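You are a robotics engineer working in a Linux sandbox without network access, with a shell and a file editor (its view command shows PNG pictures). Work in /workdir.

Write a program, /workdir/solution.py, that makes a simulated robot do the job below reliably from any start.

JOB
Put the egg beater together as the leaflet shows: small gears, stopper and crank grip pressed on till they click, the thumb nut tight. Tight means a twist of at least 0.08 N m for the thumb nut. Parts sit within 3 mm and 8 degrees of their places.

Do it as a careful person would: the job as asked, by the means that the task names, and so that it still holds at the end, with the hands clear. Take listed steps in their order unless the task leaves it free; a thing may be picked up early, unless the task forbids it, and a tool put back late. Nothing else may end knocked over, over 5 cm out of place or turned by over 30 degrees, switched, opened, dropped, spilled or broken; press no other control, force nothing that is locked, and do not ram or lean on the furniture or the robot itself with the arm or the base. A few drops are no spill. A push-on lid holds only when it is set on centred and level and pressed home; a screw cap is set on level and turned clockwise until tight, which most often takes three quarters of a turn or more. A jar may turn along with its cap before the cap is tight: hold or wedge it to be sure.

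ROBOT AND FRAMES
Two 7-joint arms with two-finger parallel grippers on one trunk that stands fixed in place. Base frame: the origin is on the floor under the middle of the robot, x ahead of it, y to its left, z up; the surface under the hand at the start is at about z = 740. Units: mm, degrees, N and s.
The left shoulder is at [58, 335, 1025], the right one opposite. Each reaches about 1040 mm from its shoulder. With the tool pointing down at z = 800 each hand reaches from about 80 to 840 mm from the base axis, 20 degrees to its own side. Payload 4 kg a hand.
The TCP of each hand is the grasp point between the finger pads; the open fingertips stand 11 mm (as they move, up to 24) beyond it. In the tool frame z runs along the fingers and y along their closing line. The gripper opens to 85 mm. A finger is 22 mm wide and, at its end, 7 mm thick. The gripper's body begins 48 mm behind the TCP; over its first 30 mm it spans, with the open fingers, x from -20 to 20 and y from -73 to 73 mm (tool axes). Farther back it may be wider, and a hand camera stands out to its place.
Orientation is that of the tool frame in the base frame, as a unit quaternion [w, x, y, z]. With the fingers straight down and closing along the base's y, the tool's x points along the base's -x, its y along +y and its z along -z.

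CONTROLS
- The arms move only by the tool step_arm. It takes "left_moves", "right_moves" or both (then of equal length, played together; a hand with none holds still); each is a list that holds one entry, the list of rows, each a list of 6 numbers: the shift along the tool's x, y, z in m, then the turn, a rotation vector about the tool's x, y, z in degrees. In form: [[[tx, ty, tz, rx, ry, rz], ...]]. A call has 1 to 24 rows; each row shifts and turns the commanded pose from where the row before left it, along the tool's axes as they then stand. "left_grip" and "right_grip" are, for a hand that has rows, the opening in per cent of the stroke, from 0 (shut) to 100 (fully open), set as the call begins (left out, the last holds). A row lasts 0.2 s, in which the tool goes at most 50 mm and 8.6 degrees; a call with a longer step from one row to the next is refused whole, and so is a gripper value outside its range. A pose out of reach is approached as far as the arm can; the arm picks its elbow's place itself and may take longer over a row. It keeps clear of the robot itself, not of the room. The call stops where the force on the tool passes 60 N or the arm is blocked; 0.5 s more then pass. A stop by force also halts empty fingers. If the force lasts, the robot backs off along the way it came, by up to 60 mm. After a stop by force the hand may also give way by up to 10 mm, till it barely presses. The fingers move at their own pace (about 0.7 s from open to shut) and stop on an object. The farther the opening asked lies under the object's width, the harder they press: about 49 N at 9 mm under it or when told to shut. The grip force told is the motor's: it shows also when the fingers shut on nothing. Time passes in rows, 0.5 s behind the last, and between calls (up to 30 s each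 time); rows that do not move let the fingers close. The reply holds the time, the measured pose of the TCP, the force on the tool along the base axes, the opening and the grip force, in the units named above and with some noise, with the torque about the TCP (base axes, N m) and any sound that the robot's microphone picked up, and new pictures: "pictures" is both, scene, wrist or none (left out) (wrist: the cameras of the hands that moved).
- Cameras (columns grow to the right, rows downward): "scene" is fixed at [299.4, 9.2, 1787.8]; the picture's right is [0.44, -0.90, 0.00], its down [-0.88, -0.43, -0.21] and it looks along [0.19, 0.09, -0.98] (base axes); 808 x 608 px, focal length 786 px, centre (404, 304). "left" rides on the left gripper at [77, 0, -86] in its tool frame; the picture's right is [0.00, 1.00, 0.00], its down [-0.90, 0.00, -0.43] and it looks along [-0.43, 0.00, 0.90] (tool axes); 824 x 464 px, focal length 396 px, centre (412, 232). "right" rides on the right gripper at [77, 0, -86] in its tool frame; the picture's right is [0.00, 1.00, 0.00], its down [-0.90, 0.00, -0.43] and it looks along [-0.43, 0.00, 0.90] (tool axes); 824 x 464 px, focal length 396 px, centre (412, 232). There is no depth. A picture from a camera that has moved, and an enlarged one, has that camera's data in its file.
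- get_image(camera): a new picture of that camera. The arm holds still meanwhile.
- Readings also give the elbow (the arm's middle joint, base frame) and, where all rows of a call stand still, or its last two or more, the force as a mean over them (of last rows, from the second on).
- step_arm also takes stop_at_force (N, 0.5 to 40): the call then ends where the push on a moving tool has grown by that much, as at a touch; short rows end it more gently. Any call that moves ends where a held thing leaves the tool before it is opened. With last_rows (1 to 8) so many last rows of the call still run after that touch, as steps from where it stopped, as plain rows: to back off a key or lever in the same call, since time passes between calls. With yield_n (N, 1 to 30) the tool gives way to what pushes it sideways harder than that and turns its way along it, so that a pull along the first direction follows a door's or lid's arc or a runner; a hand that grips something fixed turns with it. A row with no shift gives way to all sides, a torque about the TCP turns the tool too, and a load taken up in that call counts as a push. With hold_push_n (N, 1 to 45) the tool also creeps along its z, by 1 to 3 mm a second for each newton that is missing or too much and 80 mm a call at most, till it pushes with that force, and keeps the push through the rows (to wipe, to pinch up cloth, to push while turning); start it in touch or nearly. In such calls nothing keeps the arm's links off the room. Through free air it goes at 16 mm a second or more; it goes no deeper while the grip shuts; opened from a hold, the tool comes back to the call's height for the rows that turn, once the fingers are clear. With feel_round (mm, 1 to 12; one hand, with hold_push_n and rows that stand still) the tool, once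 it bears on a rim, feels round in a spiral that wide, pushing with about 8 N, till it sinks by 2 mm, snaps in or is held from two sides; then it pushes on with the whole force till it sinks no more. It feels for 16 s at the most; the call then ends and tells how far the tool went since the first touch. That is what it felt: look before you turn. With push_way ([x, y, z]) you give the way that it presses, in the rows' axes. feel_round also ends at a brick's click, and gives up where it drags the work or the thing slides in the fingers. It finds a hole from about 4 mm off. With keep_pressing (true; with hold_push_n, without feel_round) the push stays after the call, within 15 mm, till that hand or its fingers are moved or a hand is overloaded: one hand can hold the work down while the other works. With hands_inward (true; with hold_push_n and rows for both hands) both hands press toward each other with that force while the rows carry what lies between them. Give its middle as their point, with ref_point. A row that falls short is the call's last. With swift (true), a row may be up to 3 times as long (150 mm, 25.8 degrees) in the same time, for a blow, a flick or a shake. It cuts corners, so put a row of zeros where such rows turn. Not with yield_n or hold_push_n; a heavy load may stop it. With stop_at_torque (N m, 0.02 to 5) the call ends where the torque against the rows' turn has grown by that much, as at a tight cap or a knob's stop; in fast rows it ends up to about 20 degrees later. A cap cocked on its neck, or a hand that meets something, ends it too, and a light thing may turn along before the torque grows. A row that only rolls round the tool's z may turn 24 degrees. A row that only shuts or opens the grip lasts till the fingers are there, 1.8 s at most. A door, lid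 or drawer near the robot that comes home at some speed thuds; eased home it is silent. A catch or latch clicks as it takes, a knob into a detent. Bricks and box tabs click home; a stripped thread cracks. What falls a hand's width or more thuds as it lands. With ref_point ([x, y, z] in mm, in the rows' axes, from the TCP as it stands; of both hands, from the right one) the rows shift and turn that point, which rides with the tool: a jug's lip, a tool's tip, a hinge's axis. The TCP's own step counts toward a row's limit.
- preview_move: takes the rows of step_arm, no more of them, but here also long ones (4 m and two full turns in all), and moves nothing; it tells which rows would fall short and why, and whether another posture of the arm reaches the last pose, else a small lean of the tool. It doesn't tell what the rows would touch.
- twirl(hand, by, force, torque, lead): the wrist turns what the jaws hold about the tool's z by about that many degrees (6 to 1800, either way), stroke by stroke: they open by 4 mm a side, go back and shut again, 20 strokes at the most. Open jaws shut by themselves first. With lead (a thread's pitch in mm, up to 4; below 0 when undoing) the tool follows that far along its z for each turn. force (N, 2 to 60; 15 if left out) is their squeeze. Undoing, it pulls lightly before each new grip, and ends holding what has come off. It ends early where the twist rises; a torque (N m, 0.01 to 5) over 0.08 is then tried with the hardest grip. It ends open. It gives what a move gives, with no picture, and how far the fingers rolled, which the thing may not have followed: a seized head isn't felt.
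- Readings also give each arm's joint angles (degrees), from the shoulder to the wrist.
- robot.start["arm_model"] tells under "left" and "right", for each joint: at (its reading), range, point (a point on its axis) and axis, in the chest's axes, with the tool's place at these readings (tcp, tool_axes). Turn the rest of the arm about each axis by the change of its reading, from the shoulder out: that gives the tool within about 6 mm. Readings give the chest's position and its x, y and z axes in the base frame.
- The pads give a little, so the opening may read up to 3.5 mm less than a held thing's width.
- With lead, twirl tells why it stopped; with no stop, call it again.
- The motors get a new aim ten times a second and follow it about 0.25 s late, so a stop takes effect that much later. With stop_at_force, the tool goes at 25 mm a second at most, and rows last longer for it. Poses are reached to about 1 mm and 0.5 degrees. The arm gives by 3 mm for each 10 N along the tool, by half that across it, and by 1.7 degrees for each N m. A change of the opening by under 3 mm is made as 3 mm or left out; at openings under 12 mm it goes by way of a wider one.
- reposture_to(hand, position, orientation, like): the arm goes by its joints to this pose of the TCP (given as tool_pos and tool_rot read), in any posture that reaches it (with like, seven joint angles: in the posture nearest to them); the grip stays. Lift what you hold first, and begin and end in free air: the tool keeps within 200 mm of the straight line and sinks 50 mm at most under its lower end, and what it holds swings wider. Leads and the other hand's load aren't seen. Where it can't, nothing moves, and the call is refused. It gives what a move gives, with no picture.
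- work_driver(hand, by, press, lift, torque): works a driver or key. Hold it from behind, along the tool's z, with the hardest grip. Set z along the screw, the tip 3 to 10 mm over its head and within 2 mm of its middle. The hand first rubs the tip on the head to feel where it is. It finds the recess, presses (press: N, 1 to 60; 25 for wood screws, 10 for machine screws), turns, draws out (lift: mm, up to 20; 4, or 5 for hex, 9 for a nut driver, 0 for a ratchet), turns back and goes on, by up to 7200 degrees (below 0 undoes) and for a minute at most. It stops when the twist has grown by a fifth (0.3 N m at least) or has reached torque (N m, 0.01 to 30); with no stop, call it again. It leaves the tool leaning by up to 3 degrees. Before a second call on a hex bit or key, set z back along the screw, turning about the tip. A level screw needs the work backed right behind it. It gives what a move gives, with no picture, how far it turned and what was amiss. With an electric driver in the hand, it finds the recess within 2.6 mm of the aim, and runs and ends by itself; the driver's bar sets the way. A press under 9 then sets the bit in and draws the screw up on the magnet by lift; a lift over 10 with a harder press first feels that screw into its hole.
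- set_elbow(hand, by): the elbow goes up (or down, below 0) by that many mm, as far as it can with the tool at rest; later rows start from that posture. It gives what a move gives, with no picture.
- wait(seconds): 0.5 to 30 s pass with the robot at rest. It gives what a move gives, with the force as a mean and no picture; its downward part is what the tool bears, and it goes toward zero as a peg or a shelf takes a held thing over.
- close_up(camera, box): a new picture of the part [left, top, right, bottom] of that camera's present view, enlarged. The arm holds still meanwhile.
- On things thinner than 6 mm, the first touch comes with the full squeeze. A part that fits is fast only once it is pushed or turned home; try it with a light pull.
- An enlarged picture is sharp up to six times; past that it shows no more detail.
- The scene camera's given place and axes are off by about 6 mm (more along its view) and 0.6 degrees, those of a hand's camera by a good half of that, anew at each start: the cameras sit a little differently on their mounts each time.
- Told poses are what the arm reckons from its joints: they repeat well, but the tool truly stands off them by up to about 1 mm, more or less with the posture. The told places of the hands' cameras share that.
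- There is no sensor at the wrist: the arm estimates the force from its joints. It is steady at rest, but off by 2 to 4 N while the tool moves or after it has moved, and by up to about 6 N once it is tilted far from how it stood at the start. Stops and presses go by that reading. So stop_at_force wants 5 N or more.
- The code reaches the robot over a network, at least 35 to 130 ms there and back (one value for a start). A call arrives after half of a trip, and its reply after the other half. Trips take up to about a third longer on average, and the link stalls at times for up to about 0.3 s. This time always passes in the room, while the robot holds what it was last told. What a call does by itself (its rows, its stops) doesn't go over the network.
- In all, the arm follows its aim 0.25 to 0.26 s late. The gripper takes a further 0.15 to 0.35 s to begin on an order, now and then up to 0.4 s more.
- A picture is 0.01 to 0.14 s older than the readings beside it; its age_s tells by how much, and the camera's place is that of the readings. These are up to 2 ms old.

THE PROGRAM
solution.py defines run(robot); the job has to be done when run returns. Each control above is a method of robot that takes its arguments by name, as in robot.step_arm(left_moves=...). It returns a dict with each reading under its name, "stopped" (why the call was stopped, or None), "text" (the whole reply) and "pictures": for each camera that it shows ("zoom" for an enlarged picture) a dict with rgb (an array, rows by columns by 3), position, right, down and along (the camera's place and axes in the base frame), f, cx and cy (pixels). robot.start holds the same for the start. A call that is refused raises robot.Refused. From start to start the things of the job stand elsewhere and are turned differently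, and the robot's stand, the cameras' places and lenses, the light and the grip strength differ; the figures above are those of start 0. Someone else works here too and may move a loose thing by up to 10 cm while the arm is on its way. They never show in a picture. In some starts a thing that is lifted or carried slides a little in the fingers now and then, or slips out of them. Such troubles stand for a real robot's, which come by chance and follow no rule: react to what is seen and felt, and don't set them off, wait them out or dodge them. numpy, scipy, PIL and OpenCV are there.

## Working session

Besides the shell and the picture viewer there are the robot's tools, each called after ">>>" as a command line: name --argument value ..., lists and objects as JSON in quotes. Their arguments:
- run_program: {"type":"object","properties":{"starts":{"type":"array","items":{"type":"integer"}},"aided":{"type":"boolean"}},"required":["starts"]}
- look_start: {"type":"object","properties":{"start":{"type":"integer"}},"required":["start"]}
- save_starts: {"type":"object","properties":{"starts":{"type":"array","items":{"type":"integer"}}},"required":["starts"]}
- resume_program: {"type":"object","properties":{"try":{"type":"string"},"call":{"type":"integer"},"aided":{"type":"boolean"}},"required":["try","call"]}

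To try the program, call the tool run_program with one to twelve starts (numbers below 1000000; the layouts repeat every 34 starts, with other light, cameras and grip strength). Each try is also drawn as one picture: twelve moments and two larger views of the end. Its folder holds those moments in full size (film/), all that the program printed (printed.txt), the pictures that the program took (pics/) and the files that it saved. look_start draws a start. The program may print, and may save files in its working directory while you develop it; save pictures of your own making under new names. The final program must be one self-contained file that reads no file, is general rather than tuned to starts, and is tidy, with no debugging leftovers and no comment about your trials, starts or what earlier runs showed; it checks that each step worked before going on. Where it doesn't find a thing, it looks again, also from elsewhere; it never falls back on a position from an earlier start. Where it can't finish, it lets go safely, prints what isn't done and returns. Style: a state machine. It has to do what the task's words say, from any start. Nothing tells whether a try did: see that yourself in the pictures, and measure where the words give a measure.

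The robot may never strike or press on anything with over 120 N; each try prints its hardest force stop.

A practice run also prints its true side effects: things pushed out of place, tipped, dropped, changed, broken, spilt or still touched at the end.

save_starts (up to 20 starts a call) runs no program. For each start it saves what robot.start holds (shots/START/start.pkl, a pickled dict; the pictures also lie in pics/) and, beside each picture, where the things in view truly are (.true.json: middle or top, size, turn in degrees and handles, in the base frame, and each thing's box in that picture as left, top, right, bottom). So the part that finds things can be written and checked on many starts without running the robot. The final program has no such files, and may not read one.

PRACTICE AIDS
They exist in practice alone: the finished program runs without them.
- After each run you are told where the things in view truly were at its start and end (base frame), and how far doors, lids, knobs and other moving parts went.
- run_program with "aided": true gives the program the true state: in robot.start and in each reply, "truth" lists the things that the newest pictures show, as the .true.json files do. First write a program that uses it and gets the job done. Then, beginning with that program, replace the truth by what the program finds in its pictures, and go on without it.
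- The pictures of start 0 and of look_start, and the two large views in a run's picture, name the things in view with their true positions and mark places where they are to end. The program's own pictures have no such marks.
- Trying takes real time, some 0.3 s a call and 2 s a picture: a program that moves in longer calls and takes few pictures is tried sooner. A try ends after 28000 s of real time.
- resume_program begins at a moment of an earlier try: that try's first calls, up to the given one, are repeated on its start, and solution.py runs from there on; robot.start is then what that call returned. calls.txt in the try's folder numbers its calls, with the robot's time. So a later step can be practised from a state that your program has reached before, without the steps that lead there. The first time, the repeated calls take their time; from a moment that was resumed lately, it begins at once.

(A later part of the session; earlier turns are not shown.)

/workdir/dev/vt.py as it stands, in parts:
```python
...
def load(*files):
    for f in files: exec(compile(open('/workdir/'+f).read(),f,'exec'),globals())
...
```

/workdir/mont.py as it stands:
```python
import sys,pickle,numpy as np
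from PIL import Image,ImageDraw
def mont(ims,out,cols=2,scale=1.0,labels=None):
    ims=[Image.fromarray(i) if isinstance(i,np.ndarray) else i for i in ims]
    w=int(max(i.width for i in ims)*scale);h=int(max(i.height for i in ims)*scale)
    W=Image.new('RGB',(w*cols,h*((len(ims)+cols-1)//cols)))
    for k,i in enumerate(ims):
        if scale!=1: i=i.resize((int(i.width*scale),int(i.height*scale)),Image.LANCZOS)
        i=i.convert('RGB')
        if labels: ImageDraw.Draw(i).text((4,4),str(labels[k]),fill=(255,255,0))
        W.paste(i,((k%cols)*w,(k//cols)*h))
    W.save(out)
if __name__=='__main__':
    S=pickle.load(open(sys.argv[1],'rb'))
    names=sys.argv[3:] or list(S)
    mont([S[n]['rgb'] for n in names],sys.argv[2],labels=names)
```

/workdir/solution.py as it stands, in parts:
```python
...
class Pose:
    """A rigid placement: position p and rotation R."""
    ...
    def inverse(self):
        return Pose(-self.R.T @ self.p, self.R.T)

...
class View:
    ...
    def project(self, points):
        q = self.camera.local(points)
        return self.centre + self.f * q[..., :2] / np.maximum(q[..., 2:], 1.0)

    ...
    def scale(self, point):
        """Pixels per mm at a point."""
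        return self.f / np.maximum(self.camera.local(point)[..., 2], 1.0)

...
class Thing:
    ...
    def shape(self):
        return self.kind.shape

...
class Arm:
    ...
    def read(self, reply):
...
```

View /workdir/v/b1.png

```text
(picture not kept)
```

View /workdir/v/b2.png

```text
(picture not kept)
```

View /workdir/runs/062_start413/film.png

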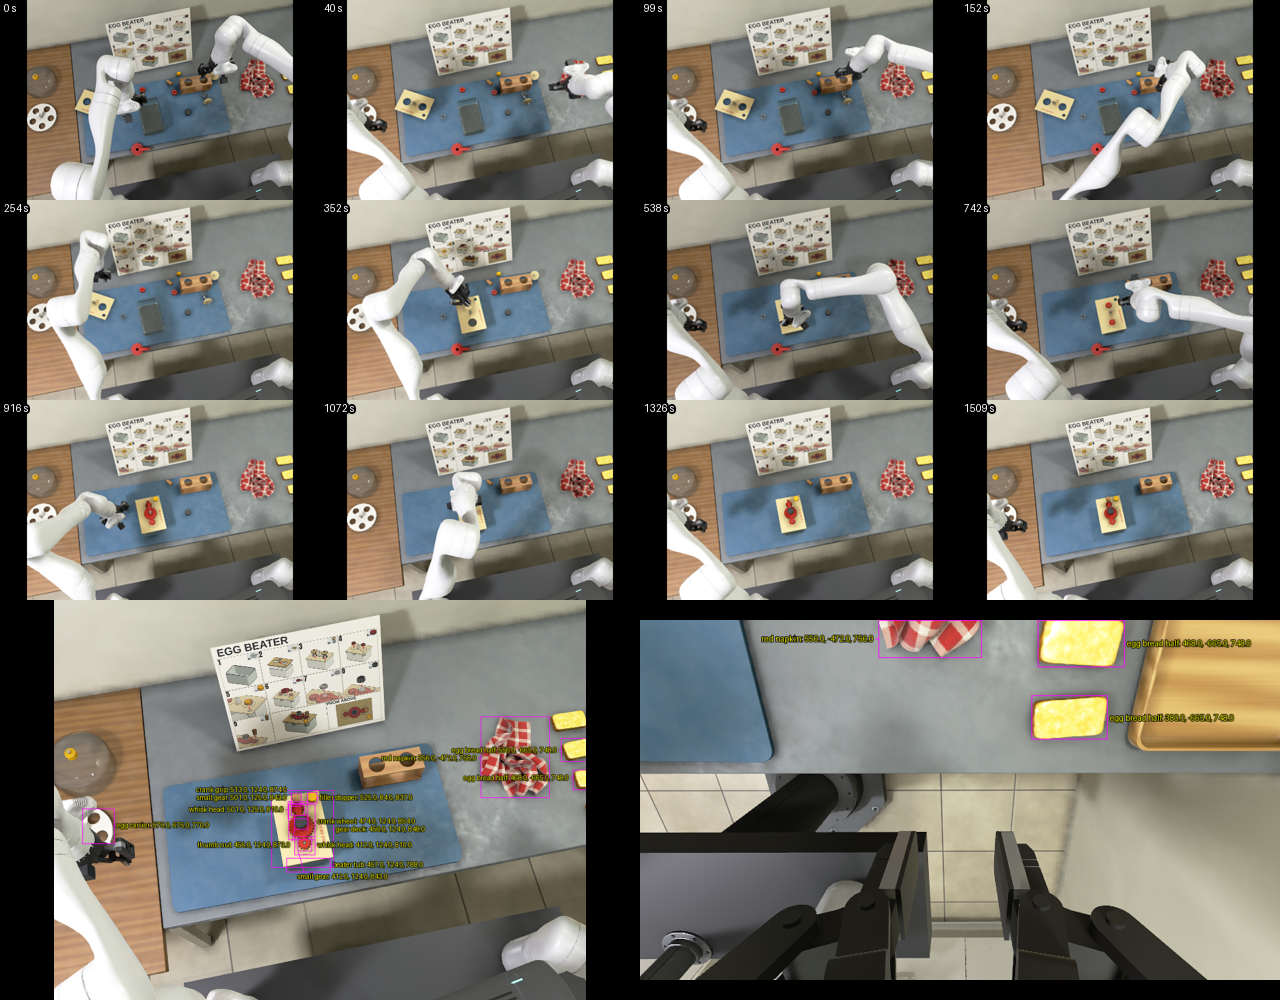

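```bash
cd /workdir && cat src/60_arm.py
```

```text
# ---------------------------------------------------------------------------
# An arm with its gripper and its camera
# ---------------------------------------------------------------------------

STILL = [0.0] * 6
STAND_OFF = 45.0


class Trouble(Exception):
    """A move or a step did not come out as planned."""


class OutOfReach(Trouble):
    pass


def backed(tool, mm):
    return tool.shifted(-mm * tool.axis)


def sweep(start, goal, twist, count):
    """Poses on the straight way from start to goal, the tool rolling by twist on the way."""
    swing = Rotation.from_matrix(goal.R @ turn(UP, -twist) @ start.R.T).as_rotvec()
    return [start.nudged(share * np.concatenate([goal.p - start.p, swing])).spun(share * twist)
            for share in np.linspace(0.0, 1.0, count + 1)]


def twists(start, goal):
    """The rolls about the tool's axis that lead to the goal: the short way round, then the long way."""
    normal = np.cross(start.axis, goal.axis)
    swung = turn(normal, angle_between(start.axis, goal.axis)) @ start.R if normal.any() else start.R
    short = bearing((swung.T @ goal.R)[:, 0])
    return short, short - math.copysign(360.0, short)


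def roof(heights):
    """The lowest concave line over evenly spaced heights."""
    line = np.array(heights, float)
    for i, j in itertools.combinations(range(len(line)), 2):
        line[i:j + 1] = np.maximum(line[i:j + 1], np.linspace(heights[i], heights[j], j - i + 1))
    return line


def row_between(a, b):
    vector = Rotation.from_matrix(a.R.T @ b.R).as_rotvec(degrees=True)
    return [float(v) for v in (*(a.local(b.p) / 1000.0), *vector)]


class Arm:
    UPPER_ARM, FOREARM = 421.0, 314.0
    ELBOW_UP = [0, 20, 0, 80, 0, 80, 0]
    ROWS_A_CALL = 24
    TRAVEL_MARGIN = 18.0
    LOWEST_FLIGHT = MAT + 62.0
    GIVE_ASIDE = 0.12
    PRESS_FORCES = (11.0, 18.0, 25.0, 32.0, 39.0, 45.0, 45.0)

    def __init__(self, robot, side, world):
        self.robot, self.side, self.world = robot, side, world
        self.outward = 1.0 if side == "left" else -1.0
        chest = Pose(robot.start["chest position"], np.transpose(robot.start["chest axes"]))
        model = robot.start["arm_model"][side]
        self.hinges = list(zip(chest.apply(model["point"]), model["axis"] @ chest.R.T, model["at"]))
        self.shoulder = chest.apply(model["point"][1])
        self.outstretched = Pose((600.0, 520.0 * self.outward, 1180.0), frame((1.0, 0.0, -0.6), UP))
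        self.lens = Lens()
        picture = robot.start["pictures"][side]
        self.picture_size = np.array(picture["rgb"].shape[1::-1], float)
        self.focal_length, self.picture_centre = picture["f"], np.array([picture["cx"], picture["cy"]])
        self.load = None
        self.partner = None
        self.heard_click = False
        self.read(robot.start)

    def read(self, reply):
        w, x, y, z = reply[f"{self.side}_tool_rot"]
        reckoned = Pose(reply[f"{self.side}_tool_pos"], Rotation.from_quat([x, y, z, w]).as_matrix())
        self.joints = np.array(reply[f"{self.side}_joint angles"], float)
        self.posture = Posture(reckoned, self.jacobian(reckoned.p))
        self.gap = float(reply[f"{self.side}_finger_gap"])
        self.force = np.array(reply[f"{self.side}_contact_force"], float)
        self.twist = float(reply[f"{self.side}_moment"][2])
        self.heard_click |= bool(re.search(r"heard:.*(snap|click)", reply.get("text", "")))
        return reply

    def jacobian(self, point):
        """How a point of the hand shifts and turns with each joint."""
        link, columns = Pose(), []
        for (pivot, axis, start), angle in zip(self.hinges, self.joints):
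            columns.append([*np.cross(link.R @ axis, point - link.apply(pivot)), *link.R @ axis])
            link = link @ Pose(pivot, turn(axis, angle - start)) @ Pose(-pivot)
        return np.transpose(columns)

    @property
    def tool(self):
        return self.posture.tool(self.lens)

    @property
    def home(self):
        """Out of the other arm's way; but a load, which may slip, stays over the mat."""
        over = (380.0, 520.0 * self.outward) if self.load is None else self.world.the(MAT_KIND).pose.p[:2]
        return Pose((*over, 1070.0), frame(-UP, heading(0.0)))

    # Reach

    def strain(self, pose):
        """0 for a pose that is easy with the elbow up, 1 at the edge of the arm's reach."""
        out = pose.p - WRIST_TO_TCP * pose.axis - self.shoulder
        span = float(np.linalg.norm(out))
        way = out / span
        along = (self.UPPER_ARM ** 2 - self.FOREARM ** 2 + span ** 2) / (2 * span)
        elbow = along * way + math.sqrt(max(self.UPPER_ARM ** 2 - along ** 2, 0.0)) * unit(UP - way[2] * way)
        wrist_bend = angle_between(out - elbow, pose.axis)
        return max(0.0, (span - 620) / 105, (380 - span) / 100, (wrist_bend - 92) / 20, (200 - out[0]) / 100)

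    def can_follow(self, poses):
        rows = [row_between(a, b) for a, b in zip([self.tool] + poses, poses)]
        try:
            reply = self.robot.preview_move(**{f"{self.side}_moves": [rows]})
        except self.robot.Refused:
            return False
        return "fall short" not in reply["text"]

    # Moves

    def step(self, rows, **options):
        """Run rows, in as many calls as they need; stop at the first call that is stopped."""
        if "opening" in options:
            options[f"{self.side}_grip"] = float(np.clip(100.0 * options.pop("opening") / STROKE, 0.0, 100.0))
        for first in range(0, len(rows), self.ROWS_A_CALL):
            batch = {f"{self.side}_moves": [rows[first:first + self.ROWS_A_CALL]]}
            reply = self.read(self.robot.step_arm(**batch, **options))
            if reply["stopped"]:
                break
        return reply

    def follow(self, poses, stride=45.0, **options):
        """Go straight from pose to pose, pausing at sharp corners."""
        rows, last, way = [], self.tool, None
        for pose in poses:
            if pose.distance(last) > 5.0:
                if way is not None and angle_between(way, pose.p - last.p) > 45:
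                    rows.append(STILL)
                way = pose.p - last.p
            count = max(1, math.ceil(max(pose.distance(last) / stride, pose.angle(last) / 8.4)))
            stops = [last.towards(pose, k / count) for k in range(count + 1)]
            rows += [row_between(a, b) for a, b in zip(stops, stops[1:])]
            last = pose
        return self.step(rows, **options)

    def go(self, poses, stride=45.0, **options):
        """Follow poses through free air, and make sure of arriving."""
        for path in (poses, poses[-1:]):
            stopped = self.follow(path, stride, **options)["stopped"]
            if stopped:
                raise Trouble(f"the {self.side} arm was {stopped}")
            if self.tool.distance(poses[-1]) < 6.0 and self.tool.angle(poses[-1]) < 4.0:
                return
            if self.tool.distance(poses[-1]) > 25.0 or self.tool.angle(poses[-1]) > 10.0:
                break
        raise OutOfReach(f"the {self.side} arm fell short")

    def settle(self, goal):
        """Take out what is left of the way to a pose."""
        for _ in range(3):
            if self.tool.distance(goal) > 0.3 or self.tool.angle(goal) > 0.3:
                self.go([goal], 10.0)

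    def touch(self, goal, stride, force):
        """Go slowly towards a pose till something pushes back; tell whether it did."""
        return bool(self.follow([goal], stride, stop_at_force=force)["stopped"])

    def bear_down(self, rows, force, **options):
        """Run rows while the tool pushes straight down."""
        return self.step(rows, hold_push_n=force, push_way=(self.tool.R.T @ -UP).tolist(), **options)

    def press(self, further=0.0):
        """Push down harder and harder till something clicks, if need be some mm further still, and ease off.

        The arm bends aside under the load, and is steered against that, so as not to tip the work.
        """
        touch, calm = self.tool, self.force

        def push(force):
            aim = touch.p + self.GIVE_ASIDE * (self.force - calm)
            self.bear_down([row_between(self.tool, Pose((*aim[:2], self.tool.p[2]), touch.R))] + [STILL] * 4, force)

        for most in self.PRESS_FORCES:
            push(most)
            if self.heard_click:
                break
            if self.tool.p[2] < touch.p[2] - 16.0:
                raise Trouble("the fingertips found nothing to press")
        if further and not self.heard_click:
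            self.follow([self.tool.raised(-further)], 0.5)
        for force in (*np.arange(min(self.force[2] - calm[2], most) - 9.0, 5.0, -9.0), 2.0, 2.0):
            push(float(force))

    def set_gap(self, opening):
        self.step([STILL], opening=opening)

    def withdraw(self):
        self.follow([backed(self.tool, STAND_OFF)], 10.0)

    def skin(self):
        """Points all over the gripper and what it holds."""
        skin = gripper_skin(round(self.gap))
        return skin if self.load is None else np.vstack([skin, self.load.hull])

    def route(self, start, goal, twist, skin):
        """Corners of a way that rises as far as it must to clear what lies between."""
        count = int(np.clip(max(goal.distance(start) / 35, abs(twist) / 20, goal.angle(start) / 20), 2, 16))
        poses = sweep(start, goal, twist, count)
        rises = np.array([max(0.0, self.LOWEST_FLIGHT - pose.apply(skin)[:, 2].min()) for pose in poses])
        blocked = np.arange(count + 1)
        while len(blocked) and rises.max() < 320:
            room = self.world.clearance([poses[k].raised(rises[k]) for k in blocked], skin, (), self.TRAVEL_MARGIN)
            blocked = blocked[room < self.TRAVEL_MARGIN]
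            rises[blocked] += 12.0
        padded = np.pad(rises, 1)
        rises = roof(np.maximum(rises, 0.6 * np.maximum(padded[:-2], padded[2:])))
        return [pose.raised(rise) for pose, rise in zip(poses, rises)] + [goal]

    def find_route(self, goal, onward, skin):
        spare_roll = [goal.spun(12.0), goal.spun(-12.0)] if onward else []
        for twist in twists(self.tool, goal):
            path = self.route(self.tool, goal, twist, skin)
            if self.can_follow(path + spare_roll + list(onward)):
                return path
        return None

    def travel(self, goal, onward=(), opening=None):
        """Go to a pose in free air, in a posture from which the onward poses are in reach too."""
        self.partner.go_home()
        skin, options = self.skin(), {}
        if opening is not None:
            skin, options = np.vstack([skin, gripper_skin(round(opening))]), {"opening": opening}
        path = self.find_route(goal, onward, skin)
        if path is None:
            self.go_home(tidy=True)
            path = self.find_route(goal, onward, skin)
        if path is None:
            raise OutOfReach(f"the {self.side} arm finds no way")
        self.go(path, 45.0 if self.load is None else 32.0, **options)

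    def go_home(self, tidy=False):
        """Leave the work free, and straighten out a posture that has drifted."""
        if self.tool.distance(self.home) > 15.0 or self.tool.angle(self.home) > 5.0:
            path = self.find_route(self.home, (), self.skin())
            if path is None:
                self.follow([self.tool.raised(max(self.home.p[2] - self.tool.p[2], 1.0))])
            else:
                self.go(path)
        if tidy or self.tool.distance(self.home) > 15.0 or np.abs(self.joints[[2, 4]]).max() > 45.0:
            if not self.reposture(self.home) and self.load is None:
                self.reposture(self.outstretched)
                self.reposture(self.home)
        if self.tool.distance(self.home) > 15.0:
            raise OutOfReach(f"the {self.side} arm cannot get home")

    def reposture(self, pose):
        """Go to a pose by the joints, ending with the elbow up; tell whether a way was found."""
        x, y, z, w = Rotation.from_matrix(pose.R).as_quat().tolist()
        for _ in range(3):
            with contextlib.suppress(self.robot.Refused):
                self.read(self.robot.reposture_to(hand=self.side, position=pose.p.tolist(),
                                                  orientation=[w, x, y, z], like=self.ELBOW_UP))
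                return True
        return False

    # Pictures

    def would_see(self, points, tool, gap):
        """The share of some points that the camera shows past the fingers, with the tool at a pose."""
        points = tool.local(points)
        q = CAMERA_IN_TOOL.local(points)
        framed = np.all(self.focal_length * np.abs(q[:, :2]) < q[:, 2:] * self.picture_size / 2, axis=1)
        return float(np.mean(framed & ~behind_fingers(CAMERA_IN_TOOL.p, points, gap)))

    def look(self, point=None, radius=None):
        """A picture from the hand's camera: all of it, or enlarged round a point."""
        if point is None:
            picture = self.robot.get_image(camera=self.side)["pictures"][self.side]
        else:
            picture = self.robot.close_up(camera=self.side, box=self.box_round(point, radius))["pictures"]["zoom"]
        return View(picture, self.lens, self.posture, self.gap)

    def box_round(self, point, radius):
        size = self.picture_size
        q = (self.tool @ CAMERA_IN_TOOL @ self.lens.mount).local(point)
        scale = self.focal_length / max(q[2], 20.0)
        half = size / 2 * np.clip(2 * radius * scale / size[1], 1 / 6, 1.0)
        middle = np.clip(self.picture_centre + scale * q[:2], half, size - half)
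        return [int(round(v)) for v in (*(middle - half), *(middle + half))]
```

```bash
cd /workdir && cat > /tmp/plain.py <<'EOF'
import json,glob,sys,numpy as np,importlib.util
from PIL import Image
sys.path.insert(0,'/workdir')
from mont import mont
spec=importlib.util.spec_from_file_location('sol','/workdir/v/final_4.py'); S=importlib.util.module_from_spec(spec); sys.modules['sol']=S; spec.loader.exec_module(S)
num=lambda f:int(f.split('/')[-1].split('_')[0])
def pics(r,s): return sorted(glob.glob(f'/workdir/runs/{r:03d}_start{s}/pics/*.png'),key=num)
def pic(r,s,n): return [f for f in pics(r,s) if num(f)==n][0]
class Plain(S.View):
    def __init__(s,f):
        j=json.load(open(f[:-3]+'json')); s.rgb=np.array(Image.open(f).convert('RGB')); s.f=float(j['f'])
        s.centre=np.array([j['cx'],j['cy']],float)-.5; s.size=np.array(s.rgb.shape[1::-1]); s.levels=[]; s.gap=85.
        s.cam=S.Pose(j['position'],S.Rotation.from_matrix(np.column_stack([j['right'],j['down'],j['along']])).as_matrix())
        mount=S.Pose((77,0,-86),S.Rotation.from_matrix(np.column_stack([(0,1,0),(-.9,0,-.43),(-.43,0,.9)])).as_matrix()); s.t=s.cam@mount.inverse()
    camera=property(lambda s:s.cam); tool=property(lambda s:s.t)
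def crop(v,p,R=55,n=380):
    import cv2
    m=v.project(np.array(p,float)); k=n/2/(R*float(v.scale(np.array(p,float))))
    up=v.project(np.array(p,float)+(0,0,20))-m; a=np.degrees(np.arctan2(up[0],-up[1]))
    M=cv2.getRotationMatrix2D(tuple(map(float,m)),a,k); M[:,2]+=np.array([n/2,n/2])-m
    return cv2.warpAffine(v.rgb,M,(n,n),flags=cv2.INTER_CUBIC)
EOF
python3 - <<'EOF'
exec(open('/tmp/plain.py').read())
ns=[328,331,419,436,439,462,504,507,531,544,547,565,817,904,927]
mont([crop(Plain(pic(62,419,n)),(748,-50,835),48) for n in ns],'/workdir/v/a.png',5,1.0,ns)
for f in pics(62,413):
    if 440<num(f)<570:
        j=json.load(open(f[:-3]+'json')); print(f.split('/')[-1],np.round(j['position']),np.round(j['along'],2))
EOF
awk '$2>640 && $2<800' runs/062_start413/calls.txt | awk '{printf "%s %s %s|",$1,$2,substr($4,1,5)}'; echo; ls runs/062_start413/film; cat runs/062_start413/pics/$(ls runs/062_start413/pics | grep json | tail -1) | head -c 900; grep -n "^FREE\|^LEVEL\|^UPRIGHT\|^PLAIN\|^LIKELY" solution.py; sed -n '/^def fit(/,/^def fit_held/p' solution.py | head -90
```

```text
442_zoom.png [627.  11. 917.] [ 0.25 -0.43 -0.87]
445_zoom.png [ 759. -101.  900.] [-0.42  0.18 -0.89]
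453_zoom.png [444. -67. 889.] [ 0.31  0.31 -0.9 ]
459_zoom.png [459. -87. 915.] [ 0.25  0.43 -0.87]
462_zoom.png [588. -52. 915.] [-0.43  0.25 -0.87]
465_zoom.png [588. -52. 915.] [-0.44  0.25 -0.86]
468_zoom.png [458. -88. 915.] [ 0.25  0.43 -0.87]
472_zoom.png [ 410. -110.  874.] [ 0.51  0.49 -0.71]
484_zoom.png [589. -91. 855.] [-0.5   0.51 -0.7 ]
496_left.png [ 600.  208. 1142.] [-0.43 -0.25 -0.87]
499_left.png [ 308.  209. 1142.] [ 0.43 -0.24 -0.87]
502_left.png [ 464.  289. 1154.] [ 0.   -0.26 -0.97]
505_left.png [ 565.  379. 1168.] [ 0. -0. -1.]
508_left.png [ 724.  157. 1169.] [ 0. -0. -1.]
514_right.png [ 460.   20. 1166.] [-0.  0. -1.]
517_right.png [ 557. -183. 1169.] [ 0.  0. -1.]
520_right.png [ 720.   37. 1167.] [-0. -0. -1.]
523_zoom.png [600.  -9. 924.] [-0.5  -0.   -0.87]
526_zoom.png [459.  74. 925.] [ 0.25 -0.43 -0.87]
529_zoom.png [505.  86. 924.] [ 0.   -0.49 -0.87]
532_zoom.png [588. -57. 924.] [-0.44  0.25 -0.86]
535_zoom.png [ 595. -107.  872.] [-0.48  0.53 -0.7 ]
543_zoom.png [506.  18. 969.] [ 0.16  0.68 -0.71]
544_right.png [506.  18. 969.] [ 0.16  0.68 -0.71]
559_left.png [618.  87. 999.] [-0.5   0.   -0.86]
562_left.png [ 522.   -8. 1001.] [ 0.    0.5  -0.87]
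565_left.png [564.  20. 982.] [-0.22  0.37 -0.9 ]
411 643.2 step_|412 644.3 step_|413 645.9 step_|414 646.2 previ|415 647.5 step_|416 647.6 close|417 647.9 previ|418 651.3 step_|419 651.3 close|420 653.3 previ|421 654.6 step_|422 654.7 close|423 655.0 previ|424 657.7 step_|425 657.8 close|426 665.3 previ|427 667.9 step_|428 667.9 close|429 668.9 step_|430 671.1 step_|431 672.4 step_|432 674.0 step_|433 674.0 previ|434 679.3 step_|435 680.4 step_|436 680.5 previ|437 680.5 previ|438 685.9 step_|439 689.2 step_|440 689.2 close|441 694.2 step_|442 695.4 step_|443 696.9 step_|444 698.0 step_|445 699.6 step_|446 699.9 previ|447 703.8 step_|448 716.7 repos|449 716.8 previ|450 719.9 step_|451 719.9 get_i|452 720.2 previ|453 723.5 step_|454 723.6 get_i|455 724.7 previ|456 729.2 step_|457 729.3 get_i|458 729.4 previ|459 731.1 step_|460 731.2 get_i|461 731.3 previ|462 733.8 step_|463 733.9 get_i|464 734.0 previ|465 737.6 step_|466 737.6 previ|467 742.3 step_|468 742.4 get_i|469 742.5 previ|470 744.6 step_|471 744.7 get_i|472 744.8 previ|473 747.1 step_|474 747.2 get_i|475 752.5 previ|476 754.9 step_|477 754.9 close|478 755.2 previ|479 758.6 step_|480 758.6 close|481 760.8 previ|482 762.1 step_|483 762.1 close|484 762.4 previ|485 765.8 step_|486 765.8 close|487 768.7 previ|488 772.0 step_|489 772.0 close|490 773.7 step_|491 775.9 step_|492 777.2 step_|493 778.9 step_|494 779.0 previ|495 784.1 step_|496 784.1 close|497 786.2 get_i|498 787.3 step_|499 788.1 step_|500 788.8 step_|501 789.5 step_|502 790.3 step_|503 791.0 step_|504 793.6 step_|505 795.1 step_|506 796.6 step_|507 796.9 previ|
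00_0s.png
01_40s.png
02_99s.png
03_152s.png
04_254s.png
05_352s.png
06_538s.png
07_742s.png
08_916s.png
09_1072s.png
10_1326s.png
11_1509s.png
{"position": [356.3, 297.5, 989.7], "right": [0.6661, 0.6939, -0.2735], "down": [0.6583, -0.3747, 0.653], "along": [0.3506, -0.615, -0.7063], "f": 395.7, "cx": 412.0, "cy": 232.0, "age_s": 0.023}558:FREE = np.eye(6)
559:UPRIGHT = FREE[:, [0, 1, 2, 5]]
560:LEVEL = FREE[:, [0, 1, 5]]
def fit(shape, pose, views, reach, freedom=FREE, screens=(), tolerance=0.25):
    """Move a shape onto the edges within reach of it; its pose, and the share of its edges that are borne out.

    Each view may sway a little from the others, as the arm stands off its told pose.
    """
    tolerance = max([tolerance] + [0.8 / float(view.scale(pose.p)) for view in views[:1]])
    count, own = len(views), freedom.shape[1]
    sway = np.zeros((count, 3))
    for reach in np.geomspace(max(reach, 1.5 * tolerance), 1.5 * tolerance, 7):
        found = [Matches(view, shape, pose.shifted(off), reach, screens) for view, off in zip(views, sway)]
        if sum(len(m.points) for m in found) < 12:
            return pose, 0.0
        rows = [np.hstack([motion_rows(m.points, m.normals, pose.p) @ freedom, np.kron(pick, m.normals)])
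                for m, pick in zip(found, np.eye(count))]
        spring = 25.0 * reach ** 2 if count > 1 else 1e6
        stiffness = np.diag(np.concatenate([(0.02, 0.02, 0.02, 5, 5, 5) @ freedom ** 2, np.full(3 * count, spring)]))
        step = solve_edges(found, rows, stiffness, np.concatenate([np.zeros(own), spring * sway.ravel()]))
        pose, sway = pose.nudged(freedom @ step[:own]), sway + step[own:].reshape(count, 3)
    hits = np.concatenate([Matches(view, shape, pose.shifted(off), 3 * tolerance, screens).hits(tolerance)
                           for view, off in zip(views, sway)])
    return pose, float(hits.sum()) / max(len(hits), 30)


def fit_closely(shape, pose, views, reach, freedom=FREE, screens=(), tries=10):
    """Fit again from poses round the first and round the best so far, as a fit may settle on a neighbouring edge."""
    chance = np.random.default_rng(0)
    spread = 0.45 * reach * np.repeat([1.0, 1.3 / shape.radius], 3)
    best, vain = fit(shape, pose, views, 0.4 * reach, freedom, screens), 0
    if best[1] < 0.9:
        best = max(best, fit(shape, pose, views, reach, freedom, screens), key=lambda result: result[1])
    while vain < tries and best[1] < 0.9:
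        start = (best[0], pose)[vain % 2].nudged(spread * (freedom @ chance.normal(size=freedom.shape[1])))
        found = fit(shape, start, views, 0.7 * reach, freedom, screens)
        vain = 0 if found[1] > best[1] + 0.02 else vain + 1
        best = max(best, found, key=lambda result: result[1])
    return best


def scan(shape, poses, shifts, views, slack, keep=4, screens=()):
    """Try each pose at each shift against the pictures' edges; the best few that differ, best first."""
    support, shown = np.zeros((2, len(poses), len(shifts)), np.float32)
    most = np.zeros((len(poses), 1))
    for view, (k, pose) in itertools.product(views, enumerate(poses)):
        eye = view.camera.p
        points, tangents = shape.contour(pose.local(eye), 150)
        points, tangents = pose.apply(points), tangents @ pose.R.T
        for other, place in screens:
            free = ~other.hides(place.local(points), place.local(eye))
            points, tangents = points[free], tangents[free]
        if len(points):
            answer = view.edge_support(points, tangents, shifts, slack * float(view.scale(poses[0].p)))
            support[k], shown[k], most[k] = support[k] + answer[0], shown[k] + answer[1], max(most[k, 0], len(points))
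    ranked = []
    for pose, scores in zip(poses, support / (shown + 0.4 * most + 10)):
        for _ in range(max(2, keep // len(poses))):
            best = int(scores.argmax())
            ranked.append((scores[best], pose.shifted(shifts[best])))
            scores[np.linalg.norm(shifts - shifts[best], axis=1) < 4 * slack] = -np.inf
    found = []
    for _, pose in sorted(ranked, key=lambda item: -item[0]):
        if len(found) < keep and not any(shape.alike(pose, other, 4 * slack) for other in found):
            found.append(pose)
    return found


def level_shifts(reach_x, reach_y, step):
    x, y = (step * np.arange(-round(reach / step), round(reach / step) + 1) for reach in (reach_x, reach_y))
    return np.stack(np.meshgrid(x, y, [0.0]), axis=-1).reshape(-1, 3)


def evenness(shape, pose, views, screens):
    """1 if the edges that bear a shape out run in all its directions, down to 0 if they run in only one."""
    found = [Matches(view, shape, pose, 1.5, screens) for view in views]
    normals, hits = np.vstack([m.normals for m in found]), np.concatenate([m.hits(0.5) for m in found])
    if not hits.any():
        return 0.0
    borne, whole = (n.T @ n / len(n) + 0.01 * np.eye(3) for n in (normals[hits], normals))
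    return float(eigh(borne, whole, eigvals_only=True)[0])


def fit_held(shape, pose, view):
```

View /workdir/v/a.png

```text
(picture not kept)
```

View /workdir/runs/062_start413/film/07_742s.png

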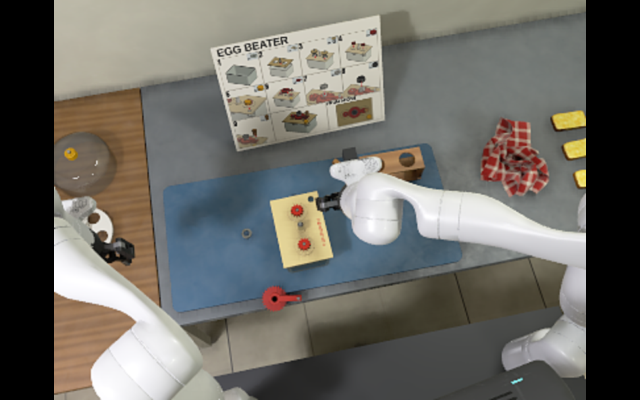

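```bash
cd /workdir && sed -n '/    def views_round/,/    def look_afresh/p' src/72_lookout.py | head -90; sed -n '/^def plan_strokes/,/^$/p;/^def plan_presses/,/^def /p' src/75_planning.py | head -70; grep -n "GEARED_WHISK\|^GEAR\b" src/40_kit.py
```

```text
    def views_round(self, thing, spread=None, distance=175.0, low=False):
        """Pictures of a thing from two sides; with a spread, enlarged to that much round it."""
        views, point, size = [], thing.middle, thing.shape.radius
        for arm in self.arms_for(point):
            with contextlib.suppress(OutOfReach):
                while len(views) < 2:
                    move_to_view(arm, point, distance + size, apart_from(views, low), thing)
                    views.append(arm.look() if spread is None else arm.look(point, size + spread))
        if not views:
            raise OutOfReach(f"no camera can be brought to the {thing.kind.name}")
        return views

    def inspect(self, thing, spread):
        """Find out just how a loose part lies; tell whether it is there."""
        views = self.views_round(thing, spread)
        if thing.kind is DECK:
            pose, merit = fit_closely(thing.shape, thing.pose, views, 6.0, UPRIGHT, tries=3)
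            if merit > 0.75:
                thing.pose = pose
                return True
        found, merit = recognise(thing.kind, thing.middle, spread, views, self.world, (thing,))
        if merit > PLAIN:
            thing.pose = found.pose
        return merit > PLAIN
def plan_presses(arms, part, host):
    """Arms and tool poses whose shut fingertips meet the middle of a part's top, the best first."""
    top, options = part.pose.apply(UP * part.shape.hull[:, 2].max()), []
    for lean, arm in itertools.product(range(-30, 31, 10), arms):
        R = turn((0, 1, 0), lean) @ FINGERS_DOWN
        tip = (-np.sign(lean) * PAD_WIDTH / 2, 0.0, fingertip(0.0))
        tools = [Pose(top).spun(spin) @ Pose(-R @ tip, R) for spin in SPINS]
        costs = rate_tools(arm, tools, gripper_skin(0, 2 * PLAY), (part, host), 35.0)
        options += [(cost + abs(lean) / 10 + tool.angle(arm.tool) / 180 + tool.distance(arm.tool) / 600, arm, tool)
                    for cost, tool in zip(costs, tools) if np.isfinite(cost)]
    return [option[1:] for option in sorted(options, key=lambda option: option[0])]


def plan_strokes(arms, part, hold, stroke=0):
def plan_strokes(arms, part, hold, stroke=0):
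    """Arms and grasps from which a part on the work can be turned clockwise by a stroke, the best first."""
    options, count = [], 1 + stroke // (SPINS[1] - SPINS[0])
    for lean, arm in itertools.product(range(-30, 31, 10), arms):
        grasp = round_grasp(part.kind, hold, lean, hold.depths[0])
        tools = [Pose(part.pose.p) @ tool for tool in grasp.holding]
        costs = rate_tools(arm, tools, grasp.skin, (part,), 10.0)
        for k, tool in enumerate(tools):
            cost = np.take(costs, k - np.arange(count), mode="wrap").max()
            if np.isfinite(cost):
                options.append((cost + abs(lean) / 10 + tool.angle(arm.tool) / 900, arm, grasp.holding[k]))
    return [option[1:] for option in sorted(options, key=lambda option: option[0])]
189:GEAR = Kind("small gear", with_gear(Shape(30), 0), "red", (0,), (Hold(31, (0, 12), (2, 5)),))
190:GEARED_WHISK = Kind("whisk with its gear", with_gear(whisk_shape(30), 4), "wood red", (79, 130),
192:WHISKS = (WHISK, GEARED_WHISK)
```

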